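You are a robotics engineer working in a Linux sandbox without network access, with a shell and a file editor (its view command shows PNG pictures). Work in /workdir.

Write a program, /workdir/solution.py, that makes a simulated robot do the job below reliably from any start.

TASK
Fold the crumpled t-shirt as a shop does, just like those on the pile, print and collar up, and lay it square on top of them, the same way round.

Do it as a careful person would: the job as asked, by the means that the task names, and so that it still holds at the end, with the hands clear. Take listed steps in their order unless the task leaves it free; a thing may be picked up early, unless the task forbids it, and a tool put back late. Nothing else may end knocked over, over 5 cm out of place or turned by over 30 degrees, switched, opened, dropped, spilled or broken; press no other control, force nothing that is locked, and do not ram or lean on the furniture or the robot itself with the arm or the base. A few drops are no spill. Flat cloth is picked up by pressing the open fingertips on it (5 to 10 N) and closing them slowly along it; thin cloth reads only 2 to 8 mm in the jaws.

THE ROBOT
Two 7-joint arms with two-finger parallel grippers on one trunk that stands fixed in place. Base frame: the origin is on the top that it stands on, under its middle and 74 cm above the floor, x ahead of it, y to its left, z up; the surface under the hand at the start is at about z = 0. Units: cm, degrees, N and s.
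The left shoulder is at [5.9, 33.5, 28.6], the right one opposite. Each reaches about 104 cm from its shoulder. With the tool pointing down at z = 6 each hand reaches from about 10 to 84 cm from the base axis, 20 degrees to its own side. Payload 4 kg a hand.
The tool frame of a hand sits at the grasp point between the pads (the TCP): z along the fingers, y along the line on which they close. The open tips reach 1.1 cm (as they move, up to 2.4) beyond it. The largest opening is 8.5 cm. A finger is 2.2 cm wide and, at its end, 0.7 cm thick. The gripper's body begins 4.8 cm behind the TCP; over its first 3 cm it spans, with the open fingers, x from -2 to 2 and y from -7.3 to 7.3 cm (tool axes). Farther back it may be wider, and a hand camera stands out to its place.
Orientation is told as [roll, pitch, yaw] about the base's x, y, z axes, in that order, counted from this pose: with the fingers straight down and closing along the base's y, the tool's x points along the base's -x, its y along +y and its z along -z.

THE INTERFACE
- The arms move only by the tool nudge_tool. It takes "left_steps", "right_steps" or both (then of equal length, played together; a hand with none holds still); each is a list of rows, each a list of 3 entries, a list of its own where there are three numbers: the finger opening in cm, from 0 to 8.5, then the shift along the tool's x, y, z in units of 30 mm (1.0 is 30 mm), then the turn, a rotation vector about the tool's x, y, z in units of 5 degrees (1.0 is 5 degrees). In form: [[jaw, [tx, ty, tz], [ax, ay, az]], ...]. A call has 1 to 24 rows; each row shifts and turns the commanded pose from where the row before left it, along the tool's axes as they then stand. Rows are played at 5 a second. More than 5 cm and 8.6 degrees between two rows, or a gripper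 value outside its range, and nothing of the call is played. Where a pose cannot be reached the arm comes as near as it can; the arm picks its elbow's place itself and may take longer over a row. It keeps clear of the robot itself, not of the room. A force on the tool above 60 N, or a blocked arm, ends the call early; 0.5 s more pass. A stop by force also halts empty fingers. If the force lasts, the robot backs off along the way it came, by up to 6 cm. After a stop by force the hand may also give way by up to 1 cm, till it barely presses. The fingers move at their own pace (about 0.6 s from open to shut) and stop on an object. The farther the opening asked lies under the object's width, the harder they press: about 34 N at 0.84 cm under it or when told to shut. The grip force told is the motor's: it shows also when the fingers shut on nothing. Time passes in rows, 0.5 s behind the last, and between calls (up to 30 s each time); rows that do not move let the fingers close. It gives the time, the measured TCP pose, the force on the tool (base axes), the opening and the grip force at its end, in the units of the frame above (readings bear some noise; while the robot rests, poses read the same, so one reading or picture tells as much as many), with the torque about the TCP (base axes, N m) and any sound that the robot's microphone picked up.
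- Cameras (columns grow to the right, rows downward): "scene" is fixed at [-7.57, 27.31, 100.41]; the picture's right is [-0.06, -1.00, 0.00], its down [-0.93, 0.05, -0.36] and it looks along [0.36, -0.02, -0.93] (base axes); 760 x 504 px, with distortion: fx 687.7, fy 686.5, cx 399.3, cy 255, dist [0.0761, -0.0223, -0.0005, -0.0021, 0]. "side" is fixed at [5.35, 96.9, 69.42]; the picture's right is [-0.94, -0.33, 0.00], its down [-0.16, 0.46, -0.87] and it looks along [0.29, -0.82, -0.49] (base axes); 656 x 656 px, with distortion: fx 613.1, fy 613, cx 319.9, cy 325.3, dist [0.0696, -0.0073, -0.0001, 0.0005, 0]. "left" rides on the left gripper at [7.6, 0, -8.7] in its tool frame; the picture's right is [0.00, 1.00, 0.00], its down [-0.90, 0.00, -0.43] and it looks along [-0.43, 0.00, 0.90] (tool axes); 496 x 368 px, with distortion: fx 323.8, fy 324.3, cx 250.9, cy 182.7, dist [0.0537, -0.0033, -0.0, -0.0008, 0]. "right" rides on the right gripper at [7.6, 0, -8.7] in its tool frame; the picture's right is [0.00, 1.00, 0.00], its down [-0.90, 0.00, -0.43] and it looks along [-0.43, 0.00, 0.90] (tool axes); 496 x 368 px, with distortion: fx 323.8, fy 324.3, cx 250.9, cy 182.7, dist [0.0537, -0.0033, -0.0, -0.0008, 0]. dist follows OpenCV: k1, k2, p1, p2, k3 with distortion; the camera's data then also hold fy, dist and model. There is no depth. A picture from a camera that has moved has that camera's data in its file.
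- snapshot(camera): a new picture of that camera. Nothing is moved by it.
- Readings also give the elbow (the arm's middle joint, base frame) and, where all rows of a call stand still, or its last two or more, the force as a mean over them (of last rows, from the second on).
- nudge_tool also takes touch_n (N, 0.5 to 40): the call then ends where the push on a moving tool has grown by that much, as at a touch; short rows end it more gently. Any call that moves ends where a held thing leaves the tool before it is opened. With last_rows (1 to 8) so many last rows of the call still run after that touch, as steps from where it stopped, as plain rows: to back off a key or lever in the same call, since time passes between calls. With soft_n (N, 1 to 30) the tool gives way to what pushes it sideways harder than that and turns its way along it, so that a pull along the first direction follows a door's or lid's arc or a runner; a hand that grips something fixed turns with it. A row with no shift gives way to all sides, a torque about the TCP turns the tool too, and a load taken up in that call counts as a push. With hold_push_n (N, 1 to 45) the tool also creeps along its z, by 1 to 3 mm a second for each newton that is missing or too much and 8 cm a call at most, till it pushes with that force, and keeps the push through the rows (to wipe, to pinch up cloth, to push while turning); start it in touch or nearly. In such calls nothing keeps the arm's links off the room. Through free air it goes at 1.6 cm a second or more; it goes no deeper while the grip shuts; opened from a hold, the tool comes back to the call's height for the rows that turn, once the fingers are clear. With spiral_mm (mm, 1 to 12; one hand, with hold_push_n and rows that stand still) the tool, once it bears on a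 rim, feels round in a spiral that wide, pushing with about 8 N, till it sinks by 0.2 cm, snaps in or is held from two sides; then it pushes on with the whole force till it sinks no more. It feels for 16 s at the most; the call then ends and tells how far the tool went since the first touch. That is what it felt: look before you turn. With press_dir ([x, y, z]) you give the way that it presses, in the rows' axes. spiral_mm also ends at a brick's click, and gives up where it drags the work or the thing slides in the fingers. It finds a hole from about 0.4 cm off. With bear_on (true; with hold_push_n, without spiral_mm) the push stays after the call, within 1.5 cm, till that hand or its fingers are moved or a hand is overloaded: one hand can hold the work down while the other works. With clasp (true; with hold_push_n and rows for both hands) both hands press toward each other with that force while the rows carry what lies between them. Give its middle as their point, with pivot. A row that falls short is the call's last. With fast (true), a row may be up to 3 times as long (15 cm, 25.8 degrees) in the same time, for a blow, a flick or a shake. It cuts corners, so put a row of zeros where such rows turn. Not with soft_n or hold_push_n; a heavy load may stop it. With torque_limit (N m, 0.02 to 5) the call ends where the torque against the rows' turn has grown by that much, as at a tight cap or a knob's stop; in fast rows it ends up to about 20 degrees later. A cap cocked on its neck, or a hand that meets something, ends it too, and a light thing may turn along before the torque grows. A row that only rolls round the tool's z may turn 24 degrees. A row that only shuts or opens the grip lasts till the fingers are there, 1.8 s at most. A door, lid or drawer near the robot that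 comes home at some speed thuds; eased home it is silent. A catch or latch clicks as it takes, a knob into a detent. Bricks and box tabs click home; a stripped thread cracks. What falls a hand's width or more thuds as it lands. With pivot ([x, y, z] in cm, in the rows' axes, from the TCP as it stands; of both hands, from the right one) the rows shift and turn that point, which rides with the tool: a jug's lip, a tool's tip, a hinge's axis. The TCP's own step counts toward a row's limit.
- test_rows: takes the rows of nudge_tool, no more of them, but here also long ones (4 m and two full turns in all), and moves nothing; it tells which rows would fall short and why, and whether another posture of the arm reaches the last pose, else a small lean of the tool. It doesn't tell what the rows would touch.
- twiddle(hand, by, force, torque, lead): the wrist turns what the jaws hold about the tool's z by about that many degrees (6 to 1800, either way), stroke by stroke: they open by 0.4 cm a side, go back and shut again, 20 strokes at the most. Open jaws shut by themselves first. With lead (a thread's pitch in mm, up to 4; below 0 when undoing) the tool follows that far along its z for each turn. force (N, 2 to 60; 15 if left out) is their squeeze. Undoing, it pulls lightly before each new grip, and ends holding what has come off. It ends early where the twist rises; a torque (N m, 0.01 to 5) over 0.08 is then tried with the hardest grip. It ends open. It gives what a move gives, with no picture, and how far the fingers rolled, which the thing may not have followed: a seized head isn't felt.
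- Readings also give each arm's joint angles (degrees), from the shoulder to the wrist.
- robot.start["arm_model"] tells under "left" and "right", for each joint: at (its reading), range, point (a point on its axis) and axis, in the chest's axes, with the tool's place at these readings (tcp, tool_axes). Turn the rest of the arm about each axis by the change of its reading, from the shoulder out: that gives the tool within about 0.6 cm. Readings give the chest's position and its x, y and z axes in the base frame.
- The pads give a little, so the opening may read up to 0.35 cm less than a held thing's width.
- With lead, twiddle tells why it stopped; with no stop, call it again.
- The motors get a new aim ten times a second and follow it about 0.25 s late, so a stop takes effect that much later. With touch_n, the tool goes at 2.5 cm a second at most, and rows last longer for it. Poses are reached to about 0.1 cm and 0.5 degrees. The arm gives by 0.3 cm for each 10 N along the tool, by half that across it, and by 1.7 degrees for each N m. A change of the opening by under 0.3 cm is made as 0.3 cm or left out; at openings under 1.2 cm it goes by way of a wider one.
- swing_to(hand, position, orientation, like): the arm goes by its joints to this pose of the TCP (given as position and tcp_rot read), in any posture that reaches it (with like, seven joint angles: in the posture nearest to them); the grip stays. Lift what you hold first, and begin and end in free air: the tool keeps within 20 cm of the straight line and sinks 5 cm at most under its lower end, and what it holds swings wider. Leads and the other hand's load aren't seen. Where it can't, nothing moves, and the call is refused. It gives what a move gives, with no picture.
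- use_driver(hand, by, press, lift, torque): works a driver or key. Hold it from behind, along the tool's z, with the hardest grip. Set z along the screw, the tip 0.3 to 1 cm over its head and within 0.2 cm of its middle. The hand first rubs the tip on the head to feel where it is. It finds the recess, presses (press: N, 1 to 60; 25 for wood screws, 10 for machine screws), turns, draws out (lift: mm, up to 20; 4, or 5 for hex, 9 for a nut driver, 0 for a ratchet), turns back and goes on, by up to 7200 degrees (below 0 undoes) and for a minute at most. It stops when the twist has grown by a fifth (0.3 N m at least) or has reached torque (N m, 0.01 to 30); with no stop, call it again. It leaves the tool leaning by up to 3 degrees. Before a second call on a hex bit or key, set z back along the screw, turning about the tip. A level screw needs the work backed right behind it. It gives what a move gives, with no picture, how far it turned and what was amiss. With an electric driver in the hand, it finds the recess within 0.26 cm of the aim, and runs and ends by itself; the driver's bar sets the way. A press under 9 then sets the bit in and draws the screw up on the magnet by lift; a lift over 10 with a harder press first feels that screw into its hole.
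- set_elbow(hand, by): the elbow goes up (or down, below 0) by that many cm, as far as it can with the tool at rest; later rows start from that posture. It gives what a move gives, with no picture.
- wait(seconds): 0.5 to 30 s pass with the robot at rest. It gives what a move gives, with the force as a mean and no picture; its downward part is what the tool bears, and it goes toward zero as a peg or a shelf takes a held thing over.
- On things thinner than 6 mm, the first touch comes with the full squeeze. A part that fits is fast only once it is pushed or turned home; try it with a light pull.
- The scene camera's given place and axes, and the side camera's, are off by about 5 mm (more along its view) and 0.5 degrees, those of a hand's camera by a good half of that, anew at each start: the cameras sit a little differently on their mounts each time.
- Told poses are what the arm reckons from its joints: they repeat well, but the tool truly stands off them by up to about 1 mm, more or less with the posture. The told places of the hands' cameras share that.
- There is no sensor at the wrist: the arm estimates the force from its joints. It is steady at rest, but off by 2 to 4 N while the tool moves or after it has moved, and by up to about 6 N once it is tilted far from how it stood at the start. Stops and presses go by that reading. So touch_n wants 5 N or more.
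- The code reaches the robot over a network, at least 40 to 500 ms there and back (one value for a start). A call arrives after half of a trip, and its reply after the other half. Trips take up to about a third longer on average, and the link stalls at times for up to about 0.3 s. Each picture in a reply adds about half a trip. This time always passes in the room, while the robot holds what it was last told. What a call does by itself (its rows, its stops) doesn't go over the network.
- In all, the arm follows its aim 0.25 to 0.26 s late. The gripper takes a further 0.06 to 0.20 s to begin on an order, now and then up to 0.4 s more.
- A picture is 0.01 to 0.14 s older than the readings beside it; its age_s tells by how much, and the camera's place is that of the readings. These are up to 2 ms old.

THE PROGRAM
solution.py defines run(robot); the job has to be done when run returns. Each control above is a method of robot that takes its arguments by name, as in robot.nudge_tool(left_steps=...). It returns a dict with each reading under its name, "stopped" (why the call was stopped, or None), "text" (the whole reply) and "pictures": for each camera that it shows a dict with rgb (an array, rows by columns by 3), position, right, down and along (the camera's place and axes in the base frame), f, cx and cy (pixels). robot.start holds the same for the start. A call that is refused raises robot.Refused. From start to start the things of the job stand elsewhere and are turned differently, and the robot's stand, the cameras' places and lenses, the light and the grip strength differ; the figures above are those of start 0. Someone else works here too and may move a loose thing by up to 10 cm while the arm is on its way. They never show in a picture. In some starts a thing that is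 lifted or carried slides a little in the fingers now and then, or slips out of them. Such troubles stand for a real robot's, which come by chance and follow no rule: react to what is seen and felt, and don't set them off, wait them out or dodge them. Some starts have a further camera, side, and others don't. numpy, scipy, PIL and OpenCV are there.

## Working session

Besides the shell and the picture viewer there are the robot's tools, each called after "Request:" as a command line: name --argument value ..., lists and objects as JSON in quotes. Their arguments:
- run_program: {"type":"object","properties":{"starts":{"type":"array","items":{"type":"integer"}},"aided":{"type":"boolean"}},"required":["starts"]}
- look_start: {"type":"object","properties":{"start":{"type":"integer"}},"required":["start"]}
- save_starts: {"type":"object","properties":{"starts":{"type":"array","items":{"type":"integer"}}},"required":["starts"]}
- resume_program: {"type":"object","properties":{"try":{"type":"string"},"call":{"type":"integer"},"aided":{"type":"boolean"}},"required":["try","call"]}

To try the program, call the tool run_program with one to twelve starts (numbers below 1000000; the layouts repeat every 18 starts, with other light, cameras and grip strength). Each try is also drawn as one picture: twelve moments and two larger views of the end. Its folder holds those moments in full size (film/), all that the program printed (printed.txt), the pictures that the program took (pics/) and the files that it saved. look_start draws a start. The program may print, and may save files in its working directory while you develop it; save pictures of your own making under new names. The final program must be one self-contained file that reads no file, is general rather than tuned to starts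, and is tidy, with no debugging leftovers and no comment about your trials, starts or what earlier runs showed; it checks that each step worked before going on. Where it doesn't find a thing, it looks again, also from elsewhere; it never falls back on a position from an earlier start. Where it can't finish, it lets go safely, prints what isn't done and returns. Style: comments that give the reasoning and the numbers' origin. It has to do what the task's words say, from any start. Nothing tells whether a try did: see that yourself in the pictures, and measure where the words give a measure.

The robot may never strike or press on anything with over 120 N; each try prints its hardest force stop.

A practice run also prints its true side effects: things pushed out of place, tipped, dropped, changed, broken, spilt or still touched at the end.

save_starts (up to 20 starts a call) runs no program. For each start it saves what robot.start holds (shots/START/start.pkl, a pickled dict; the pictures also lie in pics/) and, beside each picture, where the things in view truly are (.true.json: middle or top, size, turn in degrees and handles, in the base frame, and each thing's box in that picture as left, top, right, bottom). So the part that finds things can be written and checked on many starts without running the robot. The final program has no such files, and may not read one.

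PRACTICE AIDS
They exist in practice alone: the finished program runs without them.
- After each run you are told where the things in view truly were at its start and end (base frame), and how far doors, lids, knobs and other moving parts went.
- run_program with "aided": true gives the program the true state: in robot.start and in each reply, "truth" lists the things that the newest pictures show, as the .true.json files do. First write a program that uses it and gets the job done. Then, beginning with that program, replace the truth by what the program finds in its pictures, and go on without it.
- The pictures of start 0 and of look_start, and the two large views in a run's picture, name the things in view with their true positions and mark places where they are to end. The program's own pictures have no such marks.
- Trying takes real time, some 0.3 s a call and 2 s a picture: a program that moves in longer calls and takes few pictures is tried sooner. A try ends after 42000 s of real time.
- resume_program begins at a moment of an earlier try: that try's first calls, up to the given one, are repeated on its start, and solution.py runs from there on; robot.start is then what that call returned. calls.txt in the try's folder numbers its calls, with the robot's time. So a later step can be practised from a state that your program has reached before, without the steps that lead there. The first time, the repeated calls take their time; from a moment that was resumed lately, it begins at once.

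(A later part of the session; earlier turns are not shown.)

```bash
cd /workdir && cat dev/e_eyes.py dev/f_find.py
```

```text
# ---------------------------------------------------------------- looking

def balanced(rgb):
    """The picture with the table, its largest bright and colourless part, made a neutral 180."""
    px = rgb[::4, ::4].reshape(-1, 3).astype(np.float32)
    plain = px[np.ptp(px, axis=1) < 0.27 * px.max(1)]
    if len(plain) < 300:
        return rgb.astype(np.float32)
    light = plain.sum(1)
    return rgb * (180 / np.maximum(np.median(plain[light >= np.median(light)], 0), 1)).astype(np.float32)


def in_view(lens, eye, R, points, balls):
    """Which points a hand's camera at `eye` would see past its open fingers and the robot's links."""
    h, w = lens['rgb'].shape[:2]
    u, v = project(dict(lens, position=eye, right=R[:, 1], down=R @ (-.902, 0, -.431), along=R @ (-.431, 0, .902)),
                   points).T
    framed = (u > 6) & (u < w - 6) & (v > 6) & (v < h - 6) & ((v < 0.6 * h) | (abs(u - w / 2) < 0.2 * w))
    rays, centres = points - eye, balls[:, :3] - eye
    t = np.clip(rays @ centres.T / (rays ** 2).sum(1)[:, None], 0, 1)
    return framed & (np.linalg.norm(t[..., None] * rays[:, None] - centres, axis=-1) > balls[:, 3] + 1).all(1)


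def look_at(arms, points, heights=(50, 57, 64), avoid=()):
    """A hand's picture of these points from as nearly above as may be, and away from the places in `avoid`."""
    room, centre = arms.room, (points.min(0) + points.max(0)) / 2
    eyes = np.array([centre + (x, y, z) for x in range(-24, 25, 8) for y in range(-24, 25, 8) for z in heights])
    eyes, yaws = np.repeat(eyes, 12, 0), np.tile(np.arange(0, 360, 30), len(eyes))
    off = eyes - centre
    slant = np.degrees(np.arctan2(np.hypot(*off[:, :2].T), off[:, 2]))
    # The points are put 8 degrees above the middle of the picture, whose lower corners the fingers cover.
    R = leaned(0, unit(off[:, :2]) * slant[:, None]) @ TOOL_DOWN @ tool(yaws, LENS_PITCH - 8)
    cost = (slant / 20) ** 2 + off[:, 2] / 40
    for place in avoid:
        cost += np.maximum(18 - np.linalg.norm((eyes - place)[:, :2], axis=1), 0)
    sight = np.array([[*(centre + (0, 0, z)), np.ptp(points[:, :2], axis=0).max() / 2.5] for z in (0, 25, 50)])
    options = []
    for hand in HANDS:
        other, lens = OTHER[hand], arms.robot.start['pictures'][hand]
        q = inverse(hand, eyes - R @ LENS, R)
        for rest, effort in ((arms.joints(other), 0), (parking(room, other, np.vstack([sight, column_balls(hand)])), .3)):
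            beside = arm_balls(other, rest)
            able = np.flatnonzero(slack(room, hand, q, beside) > 1)
            for i in able[np.argsort(cost[able])[:150]]:
                balls = np.vstack([beside, MAST, *map(column_balls, HANDS), arm_balls(hand, q[i])[:-len(HAND_BALLS)]])
                missed = 1 - in_view(lens, eyes[i], R[i], points, balls).mean()
                way = abs(q[i] - arms.joints(hand)).max() / 400
                options.append((20 * missed + cost[i] + effort + way, hand, {other: rest, hand: q[i]}))
    for _, hand, goals in sorted(options, key=lambda o: o[0])[:25]:
        if arms.find_ways(goals) is not None:
            arms.travel(goals)
            if arms.jaw[hand] < 8.5:
                arms.work_jaws({hand: [8.5]})
            cam = arms.picture(hand)
            room.add(cam)
            return cam
    raise Trouble('no place to look from')


def patch(centre, radius, z=0.):
    """Points that fill a level disc."""
    return np.array([at(centre + radius * r * heading(a), z) for r in (0.5, 1) for a in range(0, 360, 20)])


# ---------------------------------------------------------------- finding the pile and the shirt

DISC_RADIUS = 4.68  # of the print's blue disc, measured on the pile's shirts
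RING = 3.5 * heading(np.arange(0, 360, 20)).T


def blue_pixels(rgb):
    r, g, b = np.moveaxis(cv2.GaussianBlur(np.asarray(rgb, np.float32), (0, 0), 1.0), -1, 0)
    return (b - g > 0.13 * b + 2) & (g - r > 0.2 * g) & (b > 45)


def read_prints(cam, centre, half, z):
    """Every whole print, taken to lie on the level z: (middle of its disc, bearing of the collar, radius)."""
    chart = Chart(centre, half, 5)
    rgb, free, blue, cloth = chart.warp(cam, z, cam['rgb'], ~cam['hidden'], blue_pixels(cam['rgb']), cloth_pixels(cam['rgb']))
    xy, found = chart.cells(), []
    blobs, count = ndimage.label(shrink(grow(blue * free > 0.5, 5), 5))
    for i in 1 + np.flatnonzero(np.bincount(blobs.ravel())[1:] > 20 * chart.scale ** 2):
        hull = cv2.convexHull(xy[blobs == i].astype(np.float32))
        moments, reach = cv2.moments(hull), cv2.minEnclosingCircle(hull)[1]
        middle, radius = np.array([moments['m10'], moments['m01']]) / moments['m00'], np.sqrt(moments['m00'] / np.pi)
        if not (3.5 < reach < 6.2 and radius > 0.85 * reach):
            continue
        # The text is a bar paler than the cloth, just beyond the disc on the side away from the collar.
        red = rgb[..., 0] / np.maximum(rgb[..., 1], 1)
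        pale = np.clip((red - np.median(red[cloth > 0.5])) / 0.3, 0, 1) * (free > 0.5)
        bar = np.array([(x, y) for x in np.arange(-5, 5.1, 0.5) for y in (-0.4, 0, 0.4)])

        def contrast(a, d):
            rows = [chart.read(pale, middle + (bar - (0, d + e)) @ turn2(a - 90).T).mean() for e in (0, -1.3, 1.4)]
            return rows[0] - max(rows[1:]), a, d

        _, a, d = max(contrast(a, d) for a in range(0, 360, 5) for d in radius * np.arange(1.2, 1.6, 0.1))
        strength, a, d = max(contrast(a + b, d + e) for b in range(-6, 7) for e in (-0.3, 0, 0.3))
        if strength > 0.3:
            found.append((middle, a + 2, reach))  # the letters' weight slants the bar by 2 degrees
    return found


class Pile(Frame):
    """The top shirt of the pile, from its middle."""
    size = np.array([18.9, 22.9])
    DISC_AT = -2.25  # where a folded shirt's print lies along its length

    def __init__(self, disc_middle, collar, top):
        self.centre, self.top = disc_middle - self.DISC_AT * heading(collar), top
        super().__init__(self.centre, collar)

    def box(self, margin):
        return self.world(np.array([(-1, -1), (1, -1), (1, 1), (-1, 1)]) * (self.size / 2 + margin))

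    def covers(self, cam):
        """The pixels of a picture that the pile may fill; its lower shirts stand out by up to a centimetre."""
        outline = project(cam, [at(xy, z) for xy in self.box(0.9) for z in (0, self.top - 1)])
        mask = np.zeros(cam['hidden'].shape, np.uint8)
        if outline.min() > -5e3:
            cv2.fillConvexPoly(mask, cv2.convexHull(outline.astype(np.int32)), 1)
        return mask > 0


def piles_in(cam, centre, half):
    """The prints that lie well above the table, in the middle of a cloth rectangle of a folded shirt's size."""
    found, cloth = [], ndimage.binary_fill_holes(cloth_pixels(cam['rgb']))
    for middle, collar, radius in read_prints(cam, centre, half, 6):
        # A print that looks larger than it is lies nearer to the camera.
        eye, nearer = cam['position'], DISC_RADIUS / radius
        top = eye[2] - (eye[2] - 6) * nearer
        level = (top + 6) / 2 if eye[2] < 55 else 6
        pile = Pile(eye[:2] + (middle - eye[:2]) * (eye[2] - level) / (eye[2] - 6), collar, level)
        ring = np.vstack([np.linspace(a, b, 8) for a, b in zip(pile.box(-2.8), np.roll(pile.box(-2.8), 1, 0))])
        u, v = project(cam, np.c_[ring, np.full(len(ring), level)]).T
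        seen = ndimage.map_coordinates((~cam['hidden']).astype(float), [v, u], order=0) > 0
        if seen.mean() > 0.6 and ndimage.map_coordinates(cloth.astype(float), [v, u], order=0)[seen].mean() > 0.7:
            found.append(pile)
    return found


class Sighting:
    """The shirt as seen from above, put together from one or more pictures."""

    def __init__(self, room, cams, near, z):
        self.chart = chart = Chart(near, 62, 4)
        self.known, cloth, self.blue = np.zeros((3, chart.n, chart.n), bool)
        self.rgb = np.zeros((chart.n, chart.n, 3), np.float32)
        on_table = grow(chart.fill(room.corners), 10 * chart.scale)
        for cam in cams:
            pile = room.pile.covers(cam)
            teal = cloth_pixels(cam['rgb']) & ~pile
            free = ~cam['hidden'] | teal  # nothing on the robot is teal
            rgb, free, teal, blue = chart.warp(cam, z, cam['rgb'], free, teal, blue_pixels(cam['rgb']) & teal)
            new = (free > 0.99) & ~self.known
            self.rgb[new], cloth[new], self.blue[new] = rgb[new], teal[new] > 0.5, blue[new] > 0.5
            self.known |= new
        # White and orange of the print are holes in the teal; a gap in the cloth that shows the table is larger.
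        parts, count = ndimage.label(grow(shrink(cloth & on_table, 2), 2))
        sizes = np.bincount(parts.ravel(), minlength=2)[1:] / chart.scale ** 2
        self.mask = ndimage.binary_fill_holes(grow(parts == 1 + sizes.argmax(), 2) & cloth) if sizes.max() > 100 else parts < 0
        self.blue &= shrink(self.mask, 2)
        self.area = self.mask.sum() / chart.scale ** 2
        self.points = chart.cells()[self.mask]
        self.cut_off = chart.cells()[grow(self.mask, 2) & ~self.known]
        if self.area:
            self.centre = self.points.mean(0)
            contours = cv2.findContours(self.mask.astype(np.uint8), cv2.RETR_EXTERNAL, cv2.CHAIN_APPROX_NONE)[0]
            self.outline = chart.world(max(contours, key=len)[:, 0])
            prints = [p for cam in cams for p in read_prints(cam, self.centre, 30, z) if chart.read(self.blue, p[0][None] + RING).mean() > 0.5]
            self.print = prints[0] if prints else None

    def inside(self, xy, margin):
        """The nearest point that lies this far inside the outline."""
        core = self.chart.cells()[shrink(self.mask, margin * self.chart.scale)]
        return core[np.linalg.norm(core - xy, axis=1).argmin()]

    def tip_near(self, xy, radius=5.):
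        """The outline's sharpest point within this radius, and the direction from it into the cloth."""
        apart = np.linalg.norm(self.outline - xy, axis=1)
        nearby = self.outline[apart <= max(radius, apart.min())]
        inside = np.linalg.norm(self.points[::3] - nearby[:, None], axis=-1) < 5
        best = inside.sum(1).argmin()
        return nearby[best], unit(self.points[::3][inside[best]].mean(0) - nearby[best])


def note_pile(room, cam):
    """Someone may have moved the pile: take it from any picture that shows it well."""
    found = [p for p in piles_in(cam, room.pile.centre, 26) if np.linalg.norm(p.centre - room.pile.centre) < 14]
    if found:
        room.pile = min(found, key=lambda p: np.linalg.norm(p.centre - room.pile.centre))
    return bool(found)


def survey(arms, cams, pile=None):
    """Finds the table and, unless it is given, the pile; returns where the shirt is."""
    room = arms.room
    for cam in cams:
        room.add(cam)
        room.fit()
    chart, visited = room.chart, []
    cells = chart.cells()
    for _ in range(9):
        room.pile = pile or next((p for cam in cams[::-1] for p in piles_in(cam, room.corners.mean(0), 80)), None)
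        on_table = grow(chart.fill(room.corners), 4)
        seen, cloth = np.zeros((2, chart.n, chart.n))
        for cam in cams:
            free = ~cam['hidden'] & ~(room.pile.covers(cam) if room.pile else False)
            free, teal = chart.warp(cam, 2, free, cloth_pixels(cam['rgb']) & free)
            seen, cloth = seen + free, cloth + teal
        parts, count = ndimage.label(shrink(on_table & (cloth > 0.5 * seen + 0.1), 1))
        blobs = sorted((cells[parts == i + 1] for i in range(count)), key=len, reverse=True)
        blobs = [b.mean(0) for b in blobs if len(b) > 25]
        if room.pile and blobs:
            return blobs[0]
        # Something is missing: look at any cloth not yet seen from above, then at the largest unseen part of the table.
        unseen = ndimage.uniform_filter((grow(on_table, 8) & (seen < 0.5)) + 0.01 * on_table, 31) * shrink(on_table, 10)
        for place in visited:
            unseen[np.linalg.norm(cells - place, axis=-1) < 18] = 0
        places = [b for b in blobs if all(np.linalg.norm(b - v) > 12 for v in visited)]
        visited.append(places[0] if places else cells.reshape(-1, 2)[unseen.argmax()])
        cams.append(look_at(arms, patch(visited[-1], 24)))
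        room.fit()
    raise Trouble('the %s was not found' % ('shirt' if room.pile else 'pile'))


def see_shirt(arms, points):
    """Looks at the shirt from above, again and from elsewhere till all of it has been seen.
    Points above the table tell of a folded shirt, which is seen from nearer."""
    room, cams, near = arms.room, [], points.mean(0)[:2]
    z, heights = (2, (40, 46)) if points[0, 2] else (0.8, (52, 60, 68))
    for attempt in range(4):
        cams.append(look_at(arms, points, heights, avoid=[c['position'] for c in cams]))
        room.fit()
        note_pile(room, cams[-1])
        shirt = Sighting(room, cams, near, z)
        if shirt.area and len(shirt.cut_off) < 24:
            return shirt
        if shirt.area:
            points = np.vstack([patch(xy, 7) for xy in shirt.cut_off[::1 + len(shirt.cut_off) // 5]] + [patch(shirt.centre, 8)])
        else:
            points = patch(near + 18 * heading(120 * attempt), 25)
    if shirt.area:
        return shirt
    raise Trouble('the shirt was not found')


# The right half of the flat shirt, measured from above: x across, y toward the collar, 0 at the neck's middle.
HALF = np.array([(0, 0), (3.5, 0.2), (5.2, 1.0), (13.5, -2.8), (24.2, -10), (19, -18), (15.8, -16.6), (15.8, -41.2)])
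PATTERN = np.vstack([HALF, HALF[:0:-1] * (-1, 1)])
HALF_WIDTH, LENGTH, DISC, MIDDLE = 15.8, 41.2, np.array([0, -12.2]), np.array([0, -20])


class Fit(Frame):
    """The pattern laid over a sighting so that as much of their outlines agree as can. Folds only take cloth
    away from the pattern, so outline that falls inside it costs nothing and outline outside it does."""
    sheet = Chart((0, -20), 60, 4)
    inside = sheet.fill(PATTERN)
    distance = (ndimage.distance_transform_edt(~inside) - ndimage.distance_transform_edt(inside)) / sheet.scale

    def __init__(self, shirt):
        """A print that shows whole holds the pattern, to within about 1 cm and 5 degrees."""
        self.shirt, edge = shirt, shirt.outline[::3]

        def agreement(pose):
            return self.merit(self.sheet.read(self.distance, (edge - pose[:2]) @ turn2(pose[2])), 0.9).mean()

        def loss(pose):
            if not shirt.print:
                return -agreement(pose)
            off = pose[:2] + turn2(pose[2]) @ DISC - shirt.print[0]
            return -agreement(pose) + 0.1 * (off @ off + (wrap(pose[2] + 90 - shirt.print[1]) / 8) ** 2)

        starts = self.guesses(edge) if not shirt.print else \
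            [np.r_[shirt.print[0] - DISC[1] * heading(shirt.print[1]), shirt.print[1] - 90 + a] for a in (-5, 0, 5)]
        best = min((minimize(loss, p, method='Nelder-Mead',
                             options=dict(initial_simplex=p + np.eye(4, 3) * (1, 1, 3), xatol=.05, fatol=2e-4))
                    for p in starts), key=lambda r: r.fun)
        self.agreement = agreement(best.x)
        self.place(best.x[:2], best.x[2] + 90)

    def place(self, neck, collar):
        super().__init__(neck, collar)
        self.outline = self.local(self.shirt.outline)

    def square_up(self, sides):
        """Turns the frame about the print till the folds on these sides run along it. Returns how far out each
        fold lies, from the shoulder to the hem."""
        ys = np.arange(-6, -37, -3.)
        for _ in range(3):
            folds = {s: np.array([self.side_at(s, y) for y in ys]) for s in sides}
            collar = self.collar - np.degrees(np.mean([np.polyfit(ys, s * folds[s], 1)[0] for s in sides]))
            self.place(self.shirt.print[0] - DISC[1] * heading(collar), collar)
        return folds

    def guesses(self, edge):
        grid, trials = Chart(self.shirt.centre, 50, 1), []
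        drawn = np.zeros((grid.n, grid.n), np.float32)
        np.add.at(drawn, tuple(np.clip(np.round(grid.pixel(edge)), 0, grid.n - 1).astype(int).T[::-1]), 1)
        wide, offsets = self.merit(self.distance, 1.4), Chart((0, 0), 68, 1).cells()
        for angle in range(0, 360, 6):
            scores = cv2.matchTemplate(self.sheet.read(wide, offsets @ turn2(angle) + (0, -20)), drawn, cv2.TM_CCORR)
            row, column = np.unravel_index(scores.argmax(), scores.shape)
            middle = self.shirt.centre - (np.array([column, row]) - (len(scores) - 1) / 2)
            trials.append((scores.max(), *(middle + 20 * heading(angle + 90)), angle))
        return [np.array(t[1:]) for t in sorted(trials, reverse=True)[:5]]

    @staticmethod
    def merit(distance, width):
        return np.exp(-(distance / width) ** 2 / 2) - 0.35 * np.clip(distance - 1, 0, 5)

    def shown(self, *corners, within=1.5):
        """The part of this run of the pattern's outline that the sighting's outline follows."""
        points = self.world(np.vstack([np.linspace(a, b, 2 + int(np.linalg.norm(np.subtract(a, b)))) for a, b in zip(corners, corners[1:])]))
        return (np.linalg.norm(points[:, None] - self.shirt.outline, axis=-1).min(1) < within).mean()

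    def face_up(self):
        """Whether the body lies print up. Blue at the very outline, with no text to go with it, is on a flap."""
        shirt = self.shirt
        if shirt.print:
            return True
        cell, red = shirt.chart.scale ** -2, shirt.rgb[..., 0] / np.maximum(shirt.rgb[..., 1], 1)
        text = (red > np.median(red[shirt.mask]) + 0.2) & (red < 1.1) & shrink(shirt.mask, 6) & ~grow(shirt.blue, 5)
        on_flap = (shirt.blue & ~shrink(shirt.mask, 6)).sum() * cell > 1.5
        note('text %.1f blue %.1f' % (text.sum() * cell, shirt.blue.sum() * cell), 'on flap', on_flap)  #DBG
        return text.sum() * cell > 2 or (shirt.blue.sum() * cell > 4 and not on_flap)
```

```bash
cd /workdir && cat dev/g_cloth.py
```

```text
# ---------------------------------------------------------------- handling cloth

CLOSE_ROWS = [1, 1, 1, .75, .5, .25, 0]  # three rows for the press to build up, then the slow closing


def pinch(arms, carry, opening):
    """Brings the hands to the start of their tracks and pinches the cloth there; True if all hold some."""
    arms.travel(carry.approach)
    arms.jaw.update({h: opening for h in carry.hands})
    # Aimed just over the cloth; the press itself finds it.
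    arms.must_play({h: [(p + 3 * UP, R), (p, R)] for h, [(p, R)] in carry.paths(0, 1).items()})
    arms.work_jaws({h: [opening * part for part in CLOSE_ROWS] for h in carry.hands}, hold_push_n=7)
    weak = [h for h in holding(arms, carry.hands) if arms.state[h + '_finger_force'] < 12]
    if weak:
        arms.work_jaws({h: [0.35, 0] for h in weak})
    return holding(arms, carry.hands) == carry.hands


def holding(arms, hands):
    """Empty jaws read 0; the thinnest pinch of this cloth reads 1.5 mm."""
    return [h for h in hands if arms.gap(h) > 0.09]


def let_go(arms, hands, away=(0, 0), opening=2.4):
    """Opens a little, so that the fingers do not shove the cloth, and draws them up and away."""
    arms.work_jaws({h: [opening] for h in hands})
    paths = {}
    for h in hands:
        p, R = arms.pose(h)
        back = -2 * R[:, 2] + at(away, 0)
        paths[h] = [(p + back, R), (p + back + max(4, APPROACH + TIP - 2 - p[2]) * UP, R)]
    arms.play(paths)


def carry_out(arms, carry, toward, opening):
    """Pinches, follows the tracks and lets go; True if the cloth was held all the way."""
    held = pinch(arms, carry, opening)
    if held:
        arms.must_play(carry.paths(1), stride=3)
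        held = holding(arms, carry.hands) == carry.hands
    let_go(arms, carry.hands, held * heading(toward))
    return held


def set_down(arms, hand):
    """After a slip: the hand that still holds the shirt lowers it alone, well inside the table."""
    room, (p, R), tip = arms.room, arms.pose(hand), arms.tip(hand)
    lean = unit(-R[:2, 2]) * np.degrees(np.arccos(min(1, -R[2, 2])))
    yaw = told_angles((leaned(0, lean) @ TOOL_DOWN).T @ R)[2]
    places = Chart(tip[:2], 40, 0.25).cells().reshape(-1, 2)
    cost = np.maximum(16 - np.min(room.elbow_room(places), 0), 0) + np.linalg.norm(places - tip[:2], axis=1) / 12
    for place in places[np.argsort(cost + room.ease.low(hand, places))[:40:4]]:
        over = at(place, max(tip[2], 20))
        tips = np.vstack([np.linspace(tip, over, 4), np.linspace(over, at(place, 5), 5)[1:]])
        carry = Carry(room, [Track(hand, Way(tips, 0, 0), np.full(len(tips), yaw), lean)])
        if carry.slack > 0 and arms.find_ways(carry.rest, making_way=False) is not None:
            arms.travel(carry.rest)
            arms.play(carry.paths(1))
            break
    let_go(arms, [hand])


def free_hands(arms):
    """After a mishap: puts down what is held and lifts the hands off the table.
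    Returns the points where to look for the shirt, if a hand had shut on it."""
    shut = [h for h in HANDS if arms.jaw[h] == 0]
    aloft = [h for h in holding(arms, shut) if arms.tip(h)[2] > 7][:1]
    others = [h for h in HANDS if h not in aloft and (h in shut or arms.tip(h)[2] < APPROACH - 2)]
    if others:
        let_go(arms, others)
    for hand in aloft:
        set_down(arms, hand)
    return patch(np.mean([arms.tip(h)[:2] for h in aloft or shut], 0), 24) if shut else None


class Ease:
    """Maps of how far a hand must lean to work at a place: on the table, and at the height of a hanging shirt."""

    def __init__(self, room):
        self.chart, self.maps = Chart((10, 0), 96, 0.25), {}
        cells = self.chart.cells()
        near = room.elbow_room(cells)[1] > -16
        for hand, z in itertools.product(HANDS, (1, 42)):
            xy = cells[near]
            out, cost = unit(xy - SHOULDER[hand][:2]), np.full(len(xy), 20.)
            for lean, side in itertools.product((0, -15, 15, -30, 30, -45, 45), (60, 180, 300)):
                R = leaned(bearing(out.T) + side, out * lean)
                room_left = slack(room, hand, joints_for(hand, np.c_[xy, np.full(len(xy), z)], R))
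                cost = np.minimum(cost, (lean / (25 if z < 9 else 45)) ** 2 + np.maximum(2 - room_left, 0) ** 2)
            self.maps[hand, z] = np.full(near.shape, 20.)
            self.maps[hand, z][near] = cost

    def low(self, hand, xy):
        return self.chart.read(self.maps[hand, 1], np.atleast_2d(xy))

    def high(self, hand, xy):
        return self.chart.read(self.maps[hand, 42], np.atleast_2d(xy))

    def both(self, left, right):
        """For the two hands at once; the left had better be on the left."""
        crossed = abs(wrap(bearing(np.atleast_2d(right - left).T) + 90))
        return self.low('left', left) + self.low('right', right) + (np.maximum(crossed - 70, 0) / 40) ** 2

    def pair(self, first, second):
        return np.minimum(self.both(first, second), self.both(second, first))


class Lay:
    """Lifting the shirt by one or two points till it hangs, and laying it out by drawing it over the table.
    The lay's own frame has its origin where the hands end, and y toward where they go.

    points, closings: where the jaws pinch, and along which bearings they close.
    out: the bearing from the cloth to the held edge. Drawn that way, the shirt keeps its face up.
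    span: the hands' distance with the edge taut; felt by force unless `known`.
    shape: the outline, in the lay's frame, that the cloth will have; its last `spare` cm need no room.
    lean: how far the hands had best lean ahead at the end, to let the pinched pleat lie down."""
    TOP = 8  # index of the point at which the shirt hangs and is stretched
    DRAG = 5  # how far the far end is drawn over the table, which pulls out its folds

    def __init__(self, points, closings, out, span, shape, flips=(False, True), known=False, splay=None,
                 lean=0, play=30, spare=0):
        self.points, self.closings, self.out, self.span = np.array(points), closings, out, span
        self.flips, self.known, self.splay, self.lean, self.play = flips, known, splay, lean, play
        self.shape = np.minimum(shape, (99, 2))
        self.depth, self.two = -self.shape[:, 1].min(), len(points) == 2
        needed, chart = np.maximum(self.shape, (-99, spare - self.depth)), Chart(self.shape.mean(0), 40, 0.2)
        self.cover = np.vstack([chart.cells()[chart.fill(needed)], needed])
        self.run = self.depth + self.DRAG - spare / 2

    def ways(self, end, toward, flip):
        n, turn = heading(toward), wrap(toward - self.out - 180 * flip)
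        middle, edge = self.points.mean(0), self.points[-1] - self.points[0]
        apart = np.linalg.norm(edge)
        height, top = self.depth + 3, end - n * self.run
        over = middle - heading(self.out) * self.depth / 3 + 0.15 * (top - middle)
        loose = (min(apart, self.span) - 1 if self.known else np.clip(apart, 20, 0.75 * self.span)) if self.two else 0
        # Columns: the middle of the held edge, its height, the hands' distance, the part of the turn made.
        keys = np.array([[*middle, 0.5, apart, 0], [*(0.85 * middle + 0.15 * over), 7, 0.7 * apart + 0.3 * loose, 0],
                         [*over, 0.85 * height, loose, 0.15], [*top, height, loose, 1], [*top, height, self.span, 1],
                         [*end, 1.5, self.span, 1]])
        steps = np.array([0, 1, 4, 7, self.TOP, 14])
        index = np.arange(steps[-1] + 1)
        rows = np.array([np.interp(index, steps, column) for column in keys.T]).T
        along = heading(bearing(edge) + turn * rows[:, 4]).T * rows[:, 3:4] / 2
        wish = np.interp(index, (self.TOP + 1, 13), (0, self.lean))[:, None] * n
        ways = []
        for sign, closing in zip((-1, 1), self.closings):
            turns = turn * rows[:, 4]
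            if self.splay:  # a crumpled corner is untwisted till it points out of the cloth
                into = bearing(-n * heading(self.splay)[0] - sign * unit(along[-1]) * heading(self.splay)[1])
                turns = turns + wrap(into - closing - turn) * np.minimum(index / 5, 1)
            ways.append(Way(np.c_[rows[:, :2] + sign * along, rows[:, 2]], turns, closing, self.play, wish))
        return ways

    def placements(self, room, merit):
        """(cost, end, toward, flip, hands), those with the most room and the least turning first."""
        ends = np.array([(x, y) for x in range(-60, 91, 3) for y in range(-90, 91, 3)], float)
        ends = ends[np.min(room.elbow_room(ends), 0) > 1]
        ease, options, line = room.ease, [], bearing(self.points[-1] - self.points[0])
        far = self.cover[:, 1].min()
        landing = self.cover[self.cover[:, 1] < far + 8] - (0, self.DRAG)
        for toward in room.angle + np.arange(0, 360, 15):
            n, axes = heading(toward), turn2(toward - 90)
            blocked, edge = room.elbow_room(ends[:, None] + self.cover @ axes.T)
            start = room.elbow_room(ends[:, None] + landing @ axes.T)[0]
            cost = 7 * (np.maximum(3 - blocked, 0) ** 2).mean(1) + 2 * (np.maximum(6 - edge, 0) ** 2).mean(1) ** 0.8 \
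                + 0.2 * (np.maximum(1 - start, 0) ** 2).mean(1) + (merit(ends, toward) if merit else 0)
            for flip, hands in itertools.product(self.flips, itertools.permutations(HANDS, len(self.points))):
                turn = wrap(toward - self.out - 180 * flip)
                total, half = cost + (turn / 150) ** 2, heading(line + turn) * self.span / 2
                for hand, sign, point in zip(hands, (-1, 1), self.points):
                    total = total + ease.low(hand, ends + sign * half) + ease.low(hand, point) \
                        + ease.high(hand, ends + sign * half - n * self.run)
                if self.two:  # the left hand had better stay on the left all through the turn
                    crossed = abs(wrap(line + np.linspace(0, turn, 5) + (90 if hands[0] == 'left' else -90)))
                    total = total + ((np.maximum(crossed - 70, 0) / 40) ** 2)[[0, -1]].sum() + 20 * (crossed.max() > 150)
                options += [(total[i], ends[i], toward, flip, hands) for i in np.argsort(total)[:25]]
        return sorted(options, key=lambda o: o[0])

    def plan(self, arms, merit=None, check=None):
        """`merit` adds what comes next to the cost of the placements; `check` does so thoroughly for the few
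        that are tried. True if one was found."""
        room, best, tried, checked = arms.room, None, [], 0
        for cost, end, toward, flip, hands in self.placements(room, merit):
            if any((flip, hands) == o[2:] and np.linalg.norm(end - o[0]) + abs(wrap(toward - o[1])) / 3 < 8 for o in tried):
                continue
            if len(tried) >= 45 or checked >= 10 or (best and (cost + 2 > best[0] or checked >= 6)):
                break
            tried.append((end, toward, flip, hands))
            ways = self.ways(end, toward, flip)
            curtain = np.linspace(ways[0].tips, ways[-1].tips, 9)[:, 3:, :2].reshape(-1, 1, 2)
            if (np.linalg.norm(curtain - [(0, 0), (6, 33), (6, -33)], axis=-1) < (5, 7, 7)).any():
                continue
            carry = plan_carry(room, ways, [hands], tries=2)
            if carry and arms.find_ways(carry.approach) is not None:
                cost += carry.strain / 3 + (check(end, toward) if check else 0)
                checked += 1
                if cost < (best[0] if best else np.inf):
                    best = cost, carry, end, toward, flip
        if best:
            self.cost, self.carry, self.end, self.toward, self.flip = best
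        return best is not None

    def perform(self, arms):
        """True if the shirt was held all the way. Leaves in `expected` the points where to look for it."""
        carry, hands = self.carry, self.carry.hands
        self.expected = self.covered(self.points.mean(0), self.out)
        if not pinch(arms, carry, 3.5):
            let_go(arms, hands)
            return False
        for first, end in ((1, self.TOP), (self.TOP, self.TOP + 1), (self.TOP + 1, None)):
            if first == self.TOP and self.two and not self.known:
                self.stretch(arms)
            else:
                arms.must_play(carry.paths(first, end), stride=3.2 if self.known and not end else 4.4)
            if holding(arms, hands) != hands:
                self.expected = free_hands(arms)
                return False
        let_go(arms, hands, heading(self.toward))
        self.expected = self.covered(self.end, self.toward)
        return True

    def covered(self, end, toward):
        middle = self.cover.mean(0)
        xy = end + (middle + 1.12 * (np.vstack([self.cover, self.shape]) - middle)) @ turn2(toward - 90).T
        return np.c_[xy, np.zeros(len(xy))]

    def stretch(self, arms):
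        """Apart till the edge is taut; the stop comes 0.25 s late, and that much is given back."""
        carry = self.carry
        arms.play(carry.paths(self.TOP, self.TOP + 1), stride=1.5, touch_n=5)
        apart = arms.tip(carry.hands[1]) - arms.tip(carry.hands[0])
        held = np.linalg.norm(apart) - (2 if arms.state['stopped'] else 0)
        note('span %.1f' % held)  #DBG
        for t, sign in zip(carry.tracks, (1, -1)):
            t.tips[self.TOP:] += sign * unit(apart) * (self.span - held) / 2


def edge_ways(points, out, rows, play=0):
    """Ways for two points of a taut edge. The rows tell x, y and z of its middle and the bearing that it faces;
    the hands lean ahead by 22 degrees at the end, to let the pinched pleat lie down."""
    rows, half = np.array(rows), (points[1] - points[0]) / 2
    index, turns = np.arange(len(rows)), rows[:, 3] - out
    halves = np.array([turn2(t) @ (half + 0.2 * unit(half) * (i > 0)) for i, t in enumerate(turns)])
    wish = np.interp(index, index[[-5, -2]], (0, 22))[:, None] * heading(rows[:, 3]).T
    return [Way(np.c_[rows[:, :2] + sign * halves, rows[:, 2]], turns, out, play, wish) for sign in SIDES]


def straight(start, out, profile):
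    return [[*(start + ahead * heading(out)), z, out] for ahead, z in profile]


# Folding a flap under, as (outward, up) from the fold line. Lifted inward, the flap is drawn in; brought down
# outward, the body rolls over it. The cloth takes no crease, so earlier folds spring open wherever they hang free:
# the hands go only so high that the far part of the shirt still rests on the table.
SIDE_TUCK = [(0, .5), (-1.5, 3), (-5, 7), (-8.5, 11), (-12, 15), (-9, 12), (-6.3, 9.2), (-3, 6), (-.3, 3.5), (.7, 2), (.7, 1.2)]
HEM_TUCK = [(0, .7), (-1.5, 3.5), (-6, 9), (-11, 14.5), (-5, 14.5), (0, 10), (3, 5), (4.5, 2.5), (4.5, 1.8)]


class Tuck:
    """Folding under what lies beyond two points of the shirt."""

    def __init__(self, frame, grips, profile):
        self.points, self.profile = frame.world(grips), profile
        self.out = facing(self.points, frame.world(DISC))

    def plan(self, room, tries=3):
        rows = straight(self.points.mean(0), self.out, self.profile)
        self.carry = plan_carry(room, edge_ways(self.points, self.out, rows, play=15), tries=tries)
        return self.carry is not None
```

```bash
cd /workdir && cat dev/g_packet.py
```

```text
# ---------------------------------------------------------------- the folded shirt

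class Packet(Frame):
    """The folded shirt, from its middle. Its direction is the mean of what its print, its sides and its fold tell."""
    DISC_AT = -1.0  # where its print lies along its length

    def __init__(self, shirt):
        disc_middle, collar, _ = shirt.print
        for _ in range(3):
            super().__init__(disc_middle, collar)
            self.outline = self.local(shirt.outline)
            ys, xs = np.arange(-6, 10, 1.5), np.arange(-6, 6.1, 1.5)
            left, right = (np.array([self.side_at(s, y) for y in ys]) for s in SIDES)
            fold = np.array([self.end_at(-1, x) for x in xs])
            slants = -np.polyfit(ys, (right - left) / 2, 1)[0], np.polyfit(xs, fold, 1)[0]
            collar += (2 * np.degrees(slants[0]) + np.degrees(slants[1]) + wrap(shirt.print[1] - collar)) / 4
        top = np.percentile(self.outline[:, 1], 99)
        self.size = np.array([(left + right).mean(), top - fold.mean()])
        super().__init__(self.world(((right - left).mean() / 2, (top + fold.mean()) / 2)), self.collar)
        self.outline, self.disc = self.local(shirt.outline), self.local(disc_middle)
        self.jutting = (abs(self.outline) - self.size / 2).max()
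        self.filled = shirt.area / self.size.prod()

    def fault(self):
        """What keeps it from being like the pile's shirts, if anything. The task allows 2.5 cm in size and 1.5 cm
        sticking out; it spreads by about 1 cm more on its way up."""
        if (abs(self.size + (0.7, 0) - Pile.size) > 2.3).any():
            return 'it measures %.1f by %.1f cm' % tuple(self.size)
        if self.jutting > 1.5 or self.filled < 0.88:
            return 'it is not square'
        if abs(self.disc[0]) > 1.5 or not 11 < self.size[1] / 2 - self.disc[1] < 14.5:
            return 'its collar is not in the middle of its edge'
        return None


FOOTPRINT = np.array([(x, y) for x in (-9.5, -5, 0, 5, 9.5) for y in (-11, -5, 0, 5, 10.5)])


def sliding_course(room, start, goal):
    """Poses (x, y, collar) that lead the folded shirt from one frame to another, round the robot's feet and the
    pile. Two poses on the way are drawn at random, ever nearer to the best ones so far."""
    random, t = np.random.default_rng(0), np.linspace(0, 3, 25)
    ends = np.array([[*start.origin, start.collar], [*goal.origin, start.collar + wrap(goal.collar - start.collar)]])
    blend = np.maximum(1 - abs(t[:, None] - np.arange(4)), 0)
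    best = np.linspace(*ends, 4)
    for spread in (1, 1, 0.5, 0.3, 0.15, 0.08, 0.04):
        keys = np.tile(best, (400, 1, 1))
        keys[1:, 1:3] += random.normal(size=(399, 2, 3)) * (22, 22, 40) * spread
        poses = blend @ keys
        feet = poses[..., None, :2] + FOOTPRINT @ np.swapaxes(about(2, poses[..., 2] - 90)[..., :2, :2], -1, -2)
        blocked, edge = room.elbow_room(feet)
        awkward = np.minimum(*(room.ease.low(h, poses[..., :2]) for h in HANDS))
        steps = np.linalg.norm(np.diff(poses, axis=1) * (1, 1, 0.15), axis=-1)
        toll = 1 + (np.maximum(2 - blocked, 0) ** 2).sum(-1) + 0.3 * (np.maximum(1 - edge, 0) ** 2).sum(-1) + awkward / 3
        best = keys[(steps * toll[:, 1:] + steps ** 2 / 10).sum(1).argmin()]
    return blend @ best


def slide(arms, poses):
    """Presses two open fingertips on the middle of the folded shirt and takes it along these poses, as far as
    one hand can go. Cloth clings to cloth and to the pads better than to the table, so it moves as one piece.
    Returns where it is then."""
    room, options = arms.room, []
    offset, pitch = np.array(list(itertools.product(range(0, 360, 15), range(-40, 41, 10)))).T
    yaws = poses[:, 2] + offset[:, None]
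    R = leaned(yaws, np.moveaxis(heading(yaws), 0, -1) * pitch[:, None, None])
    tips = np.c_[poses[:, :2], np.zeros(len(poses))]
    for hand in HANDS:
        q, above = (joints_for(hand, tips + z * UP, R) for z in (0.5, APPROACH))
        room_left = np.minimum(slack(room, hand, q), slack(room, hand, above))
        room_left[:, 1:][abs(np.diff(q, axis=1)).max(-1) > 60] = -1
        count = np.cumprod(room_left > 0.4, axis=1).sum(1)
        for i in np.flatnonzero(count > 3):
            cost = len(poses) - count[i] + (pitch[i] / 25) ** 2 + max(2 - room_left[i, :count[i]].min(), 0) ** 2
            options.append((cost, hand, R[i, :count[i]], q[i, :count[i]], above[i, 0]))
    for _, hand, R, q, first in sorted(options, key=lambda o: o[0])[:40]:
        rest = parking(room, OTHER[hand], arm_balls(hand, q[::2])[:, 5::2].reshape(-1, 4))
        goals = {hand: first, OTHER[hand]: rest}
        if real_slack(room, {hand: np.vstack([first, q]), OTHER[hand]: rest[None]}) > 0 and arms.find_ways(goals) is not None:
            break
    else:
        raise Trouble('no hand can slide the folded shirt')
    note('SLIDE', hand, len(R), told_angles(R[0]).round(), poses[[0, 8, 16, 24]].round().tolist())  #DBG
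    arms.travel(goals)
    arms.jaw[hand] = 8.5
    path = [(tip + 0.5 * UP - TIP * axes[:, 2], axes) for tip, axes in zip(tips, R)]
    arms.must_play({hand: [(path[0][0] + 3 * UP, R[0]), path[0]]})
    arms.work_jaws({hand: [8.5] * 5}, hold_push_n=6)
    pressed = arms.pose(hand)[0] - path[0][0]
    arms.play({hand: [(p + pressed, axes) for p, axes in path[1:]]}, stride=2.5, hold_push_n=6)
    p, axes = arms.pose(hand)
    arms.play({hand: [(p + 3 * UP, axes), (p + (APPROACH + 1) * UP, axes)]})
    return (p + TIP * axes[:, 2])[:2]


class Climb:
    """Drawing the folded shirt on to the pile from the pile's collar side, by both ends of its fold. The loose
    end stays pressed on the table or the pile all the way, and the pile's edge combs the lower half straight.
    The hands go high over that edge: a flatter pull would drag the pile's top shirt along."""
    INSET = 1.6  # with the jaws 4 cm open, one fingertip lands just beyond the fold, so no ridge is left behind it
    LIFT = [(0, .8), (-.5, 4), (-.5, 8), (1, 12)]  # ahead and up
    OVER = [(10, 9), (4, 11), (-2, 12.5), (-5.5, 9.5)]  # along the pile and above it
    DOWN = [(3.8, 5), (3.1, 2.8), (3.1, 2)]  # short of where the fold is to lie, and above the pile

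    def __init__(self, frame, length):
        self.frame, self.length = frame, length

    def plan(self, room, tries=4):
        frame, pile = self.frame, room.pile
        out = frame.collar + 180
        final = out + wrap(pile.collar - frame.collar)
        above = [[*pile.world((0, y)), pile.top + z, final] for y, z in self.OVER + [(y - self.length / 2, z) for y, z in self.DOWN]]
        # Where a hand cannot reach the far end of the fold, it takes hold nearer to the middle.
        for xs in ((-6.6, 6.6), (-4.5, 7), (-7, 4.5)):
            points, aside = frame.world([(x, self.INSET - self.length / 2) for x in xs]), np.mean(xs) * pile.axes[:, 0]
            rows = np.vstack([straight(points.mean(0), out, self.LIFT), np.add(above, (*aside, 0, 0))])
            rows[3] += (rows[4] - rows[3]) * (0.3, 0.3, 0, 0.3)
            self.carry = plan_carry(room, edge_ways(points, out, rows, play=15), tries=tries)
            if self.carry:
                return True
        return False


def in_berth(pile, frame):
    x, y = pile.local(frame.origin)
    return abs(x) < 11 and 23 < y < 31 and abs(wrap(frame.collar - pile.collar)) < 22


def berths(room, length):
    """Frames at the pile's collar side from which to climb, the straightest and roomiest first.
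    The jaws need 5.6 cm between their middle and the pile."""
    pile, found = room.pile, []
    for x, turn in itertools.product(range(-9, 10, 3), range(-16, 17, 8)):
        cos, sin = heading(abs(turn))
        frame = Frame(pile.world((x, pile.size[1] / 2 + 5.6 + 6.6 * sin + (length / 2 - Climb.INSET) * cos)), pile.collar + turn)
        blocked, edge = room.elbow_room(frame.world(FOOTPRINT))
        crowded = (np.maximum(0.5 - blocked, 0) ** 2).sum() / 5 + (np.maximum(-edge, 0) ** 2).sum() / 10
        found.append((crowded + (x / 5) ** 2 + (turn / 10) ** 2, frame))
    return [frame for _, frame in sorted(found, key=lambda f: f[0])]


def fault_on_pile(pile, cam):
    """What is amiss with the shirt that was laid on the pile, as told by its print and by the outline of all
    the cloth there; None if nothing is."""
    prints = read_prints(cam, pile.centre, 20, pile.top + 2)
    if not prints:
        return 'its print does not show'
    middle, collar, _ = prints[0]
    chart = Chart(pile.centre, 22, 4, pile.collar - 90)
    parts = ndimage.label(shrink(chart.warp(cam, pile.top + 1, cloth_pixels(cam['rgb']))[0] > 0.5, 1))[0]
    cloth = grow(parts == 1 + np.bincount(parts.ravel())[1:].argmax(), 1)
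    over = (abs(pile.local(chart.cells()[cloth])) - pile.size / 2).max()
    off, turn = pile.local(middle) - (0, Packet.DISC_AT), wrap(collar - pile.collar)
    note('ON PILE', off.round(1), 'turn %.1f over %.1f' % (turn, over))  #DBG
    if over > 2.3 or abs(off).max() > 2 or abs(turn) > 8:
        return 'it lies %.1f cm off, %.0f degrees askew and %.1f cm over the edge' % (abs(off).max(), abs(turn), over)
    return None


def take_off(arms):
    """Takes a shirt that lies badly off the pile, and puts it on the table."""
    room, pile = arms.room, arms.room.pile
    for xy in ((0, -8), (0, 0), (0, 7), (6, 0), (-6, 0)):
        tips = [at(pile.world(xy), pile.top + z) for z in (0.8, 5, 14, 24, 32)]
        carry = plan_carry(room, [Way(tips, 0, pile.collar, play=90)])
        if carry and arms.find_ways(carry.approach) is not None:
            if pinch(arms, carry, 5):
                arms.must_play(carry.paths(1))
                return free_hands(arms)
            let_go(arms, carry.hands)
    return patch(pile.centre, 26)
```

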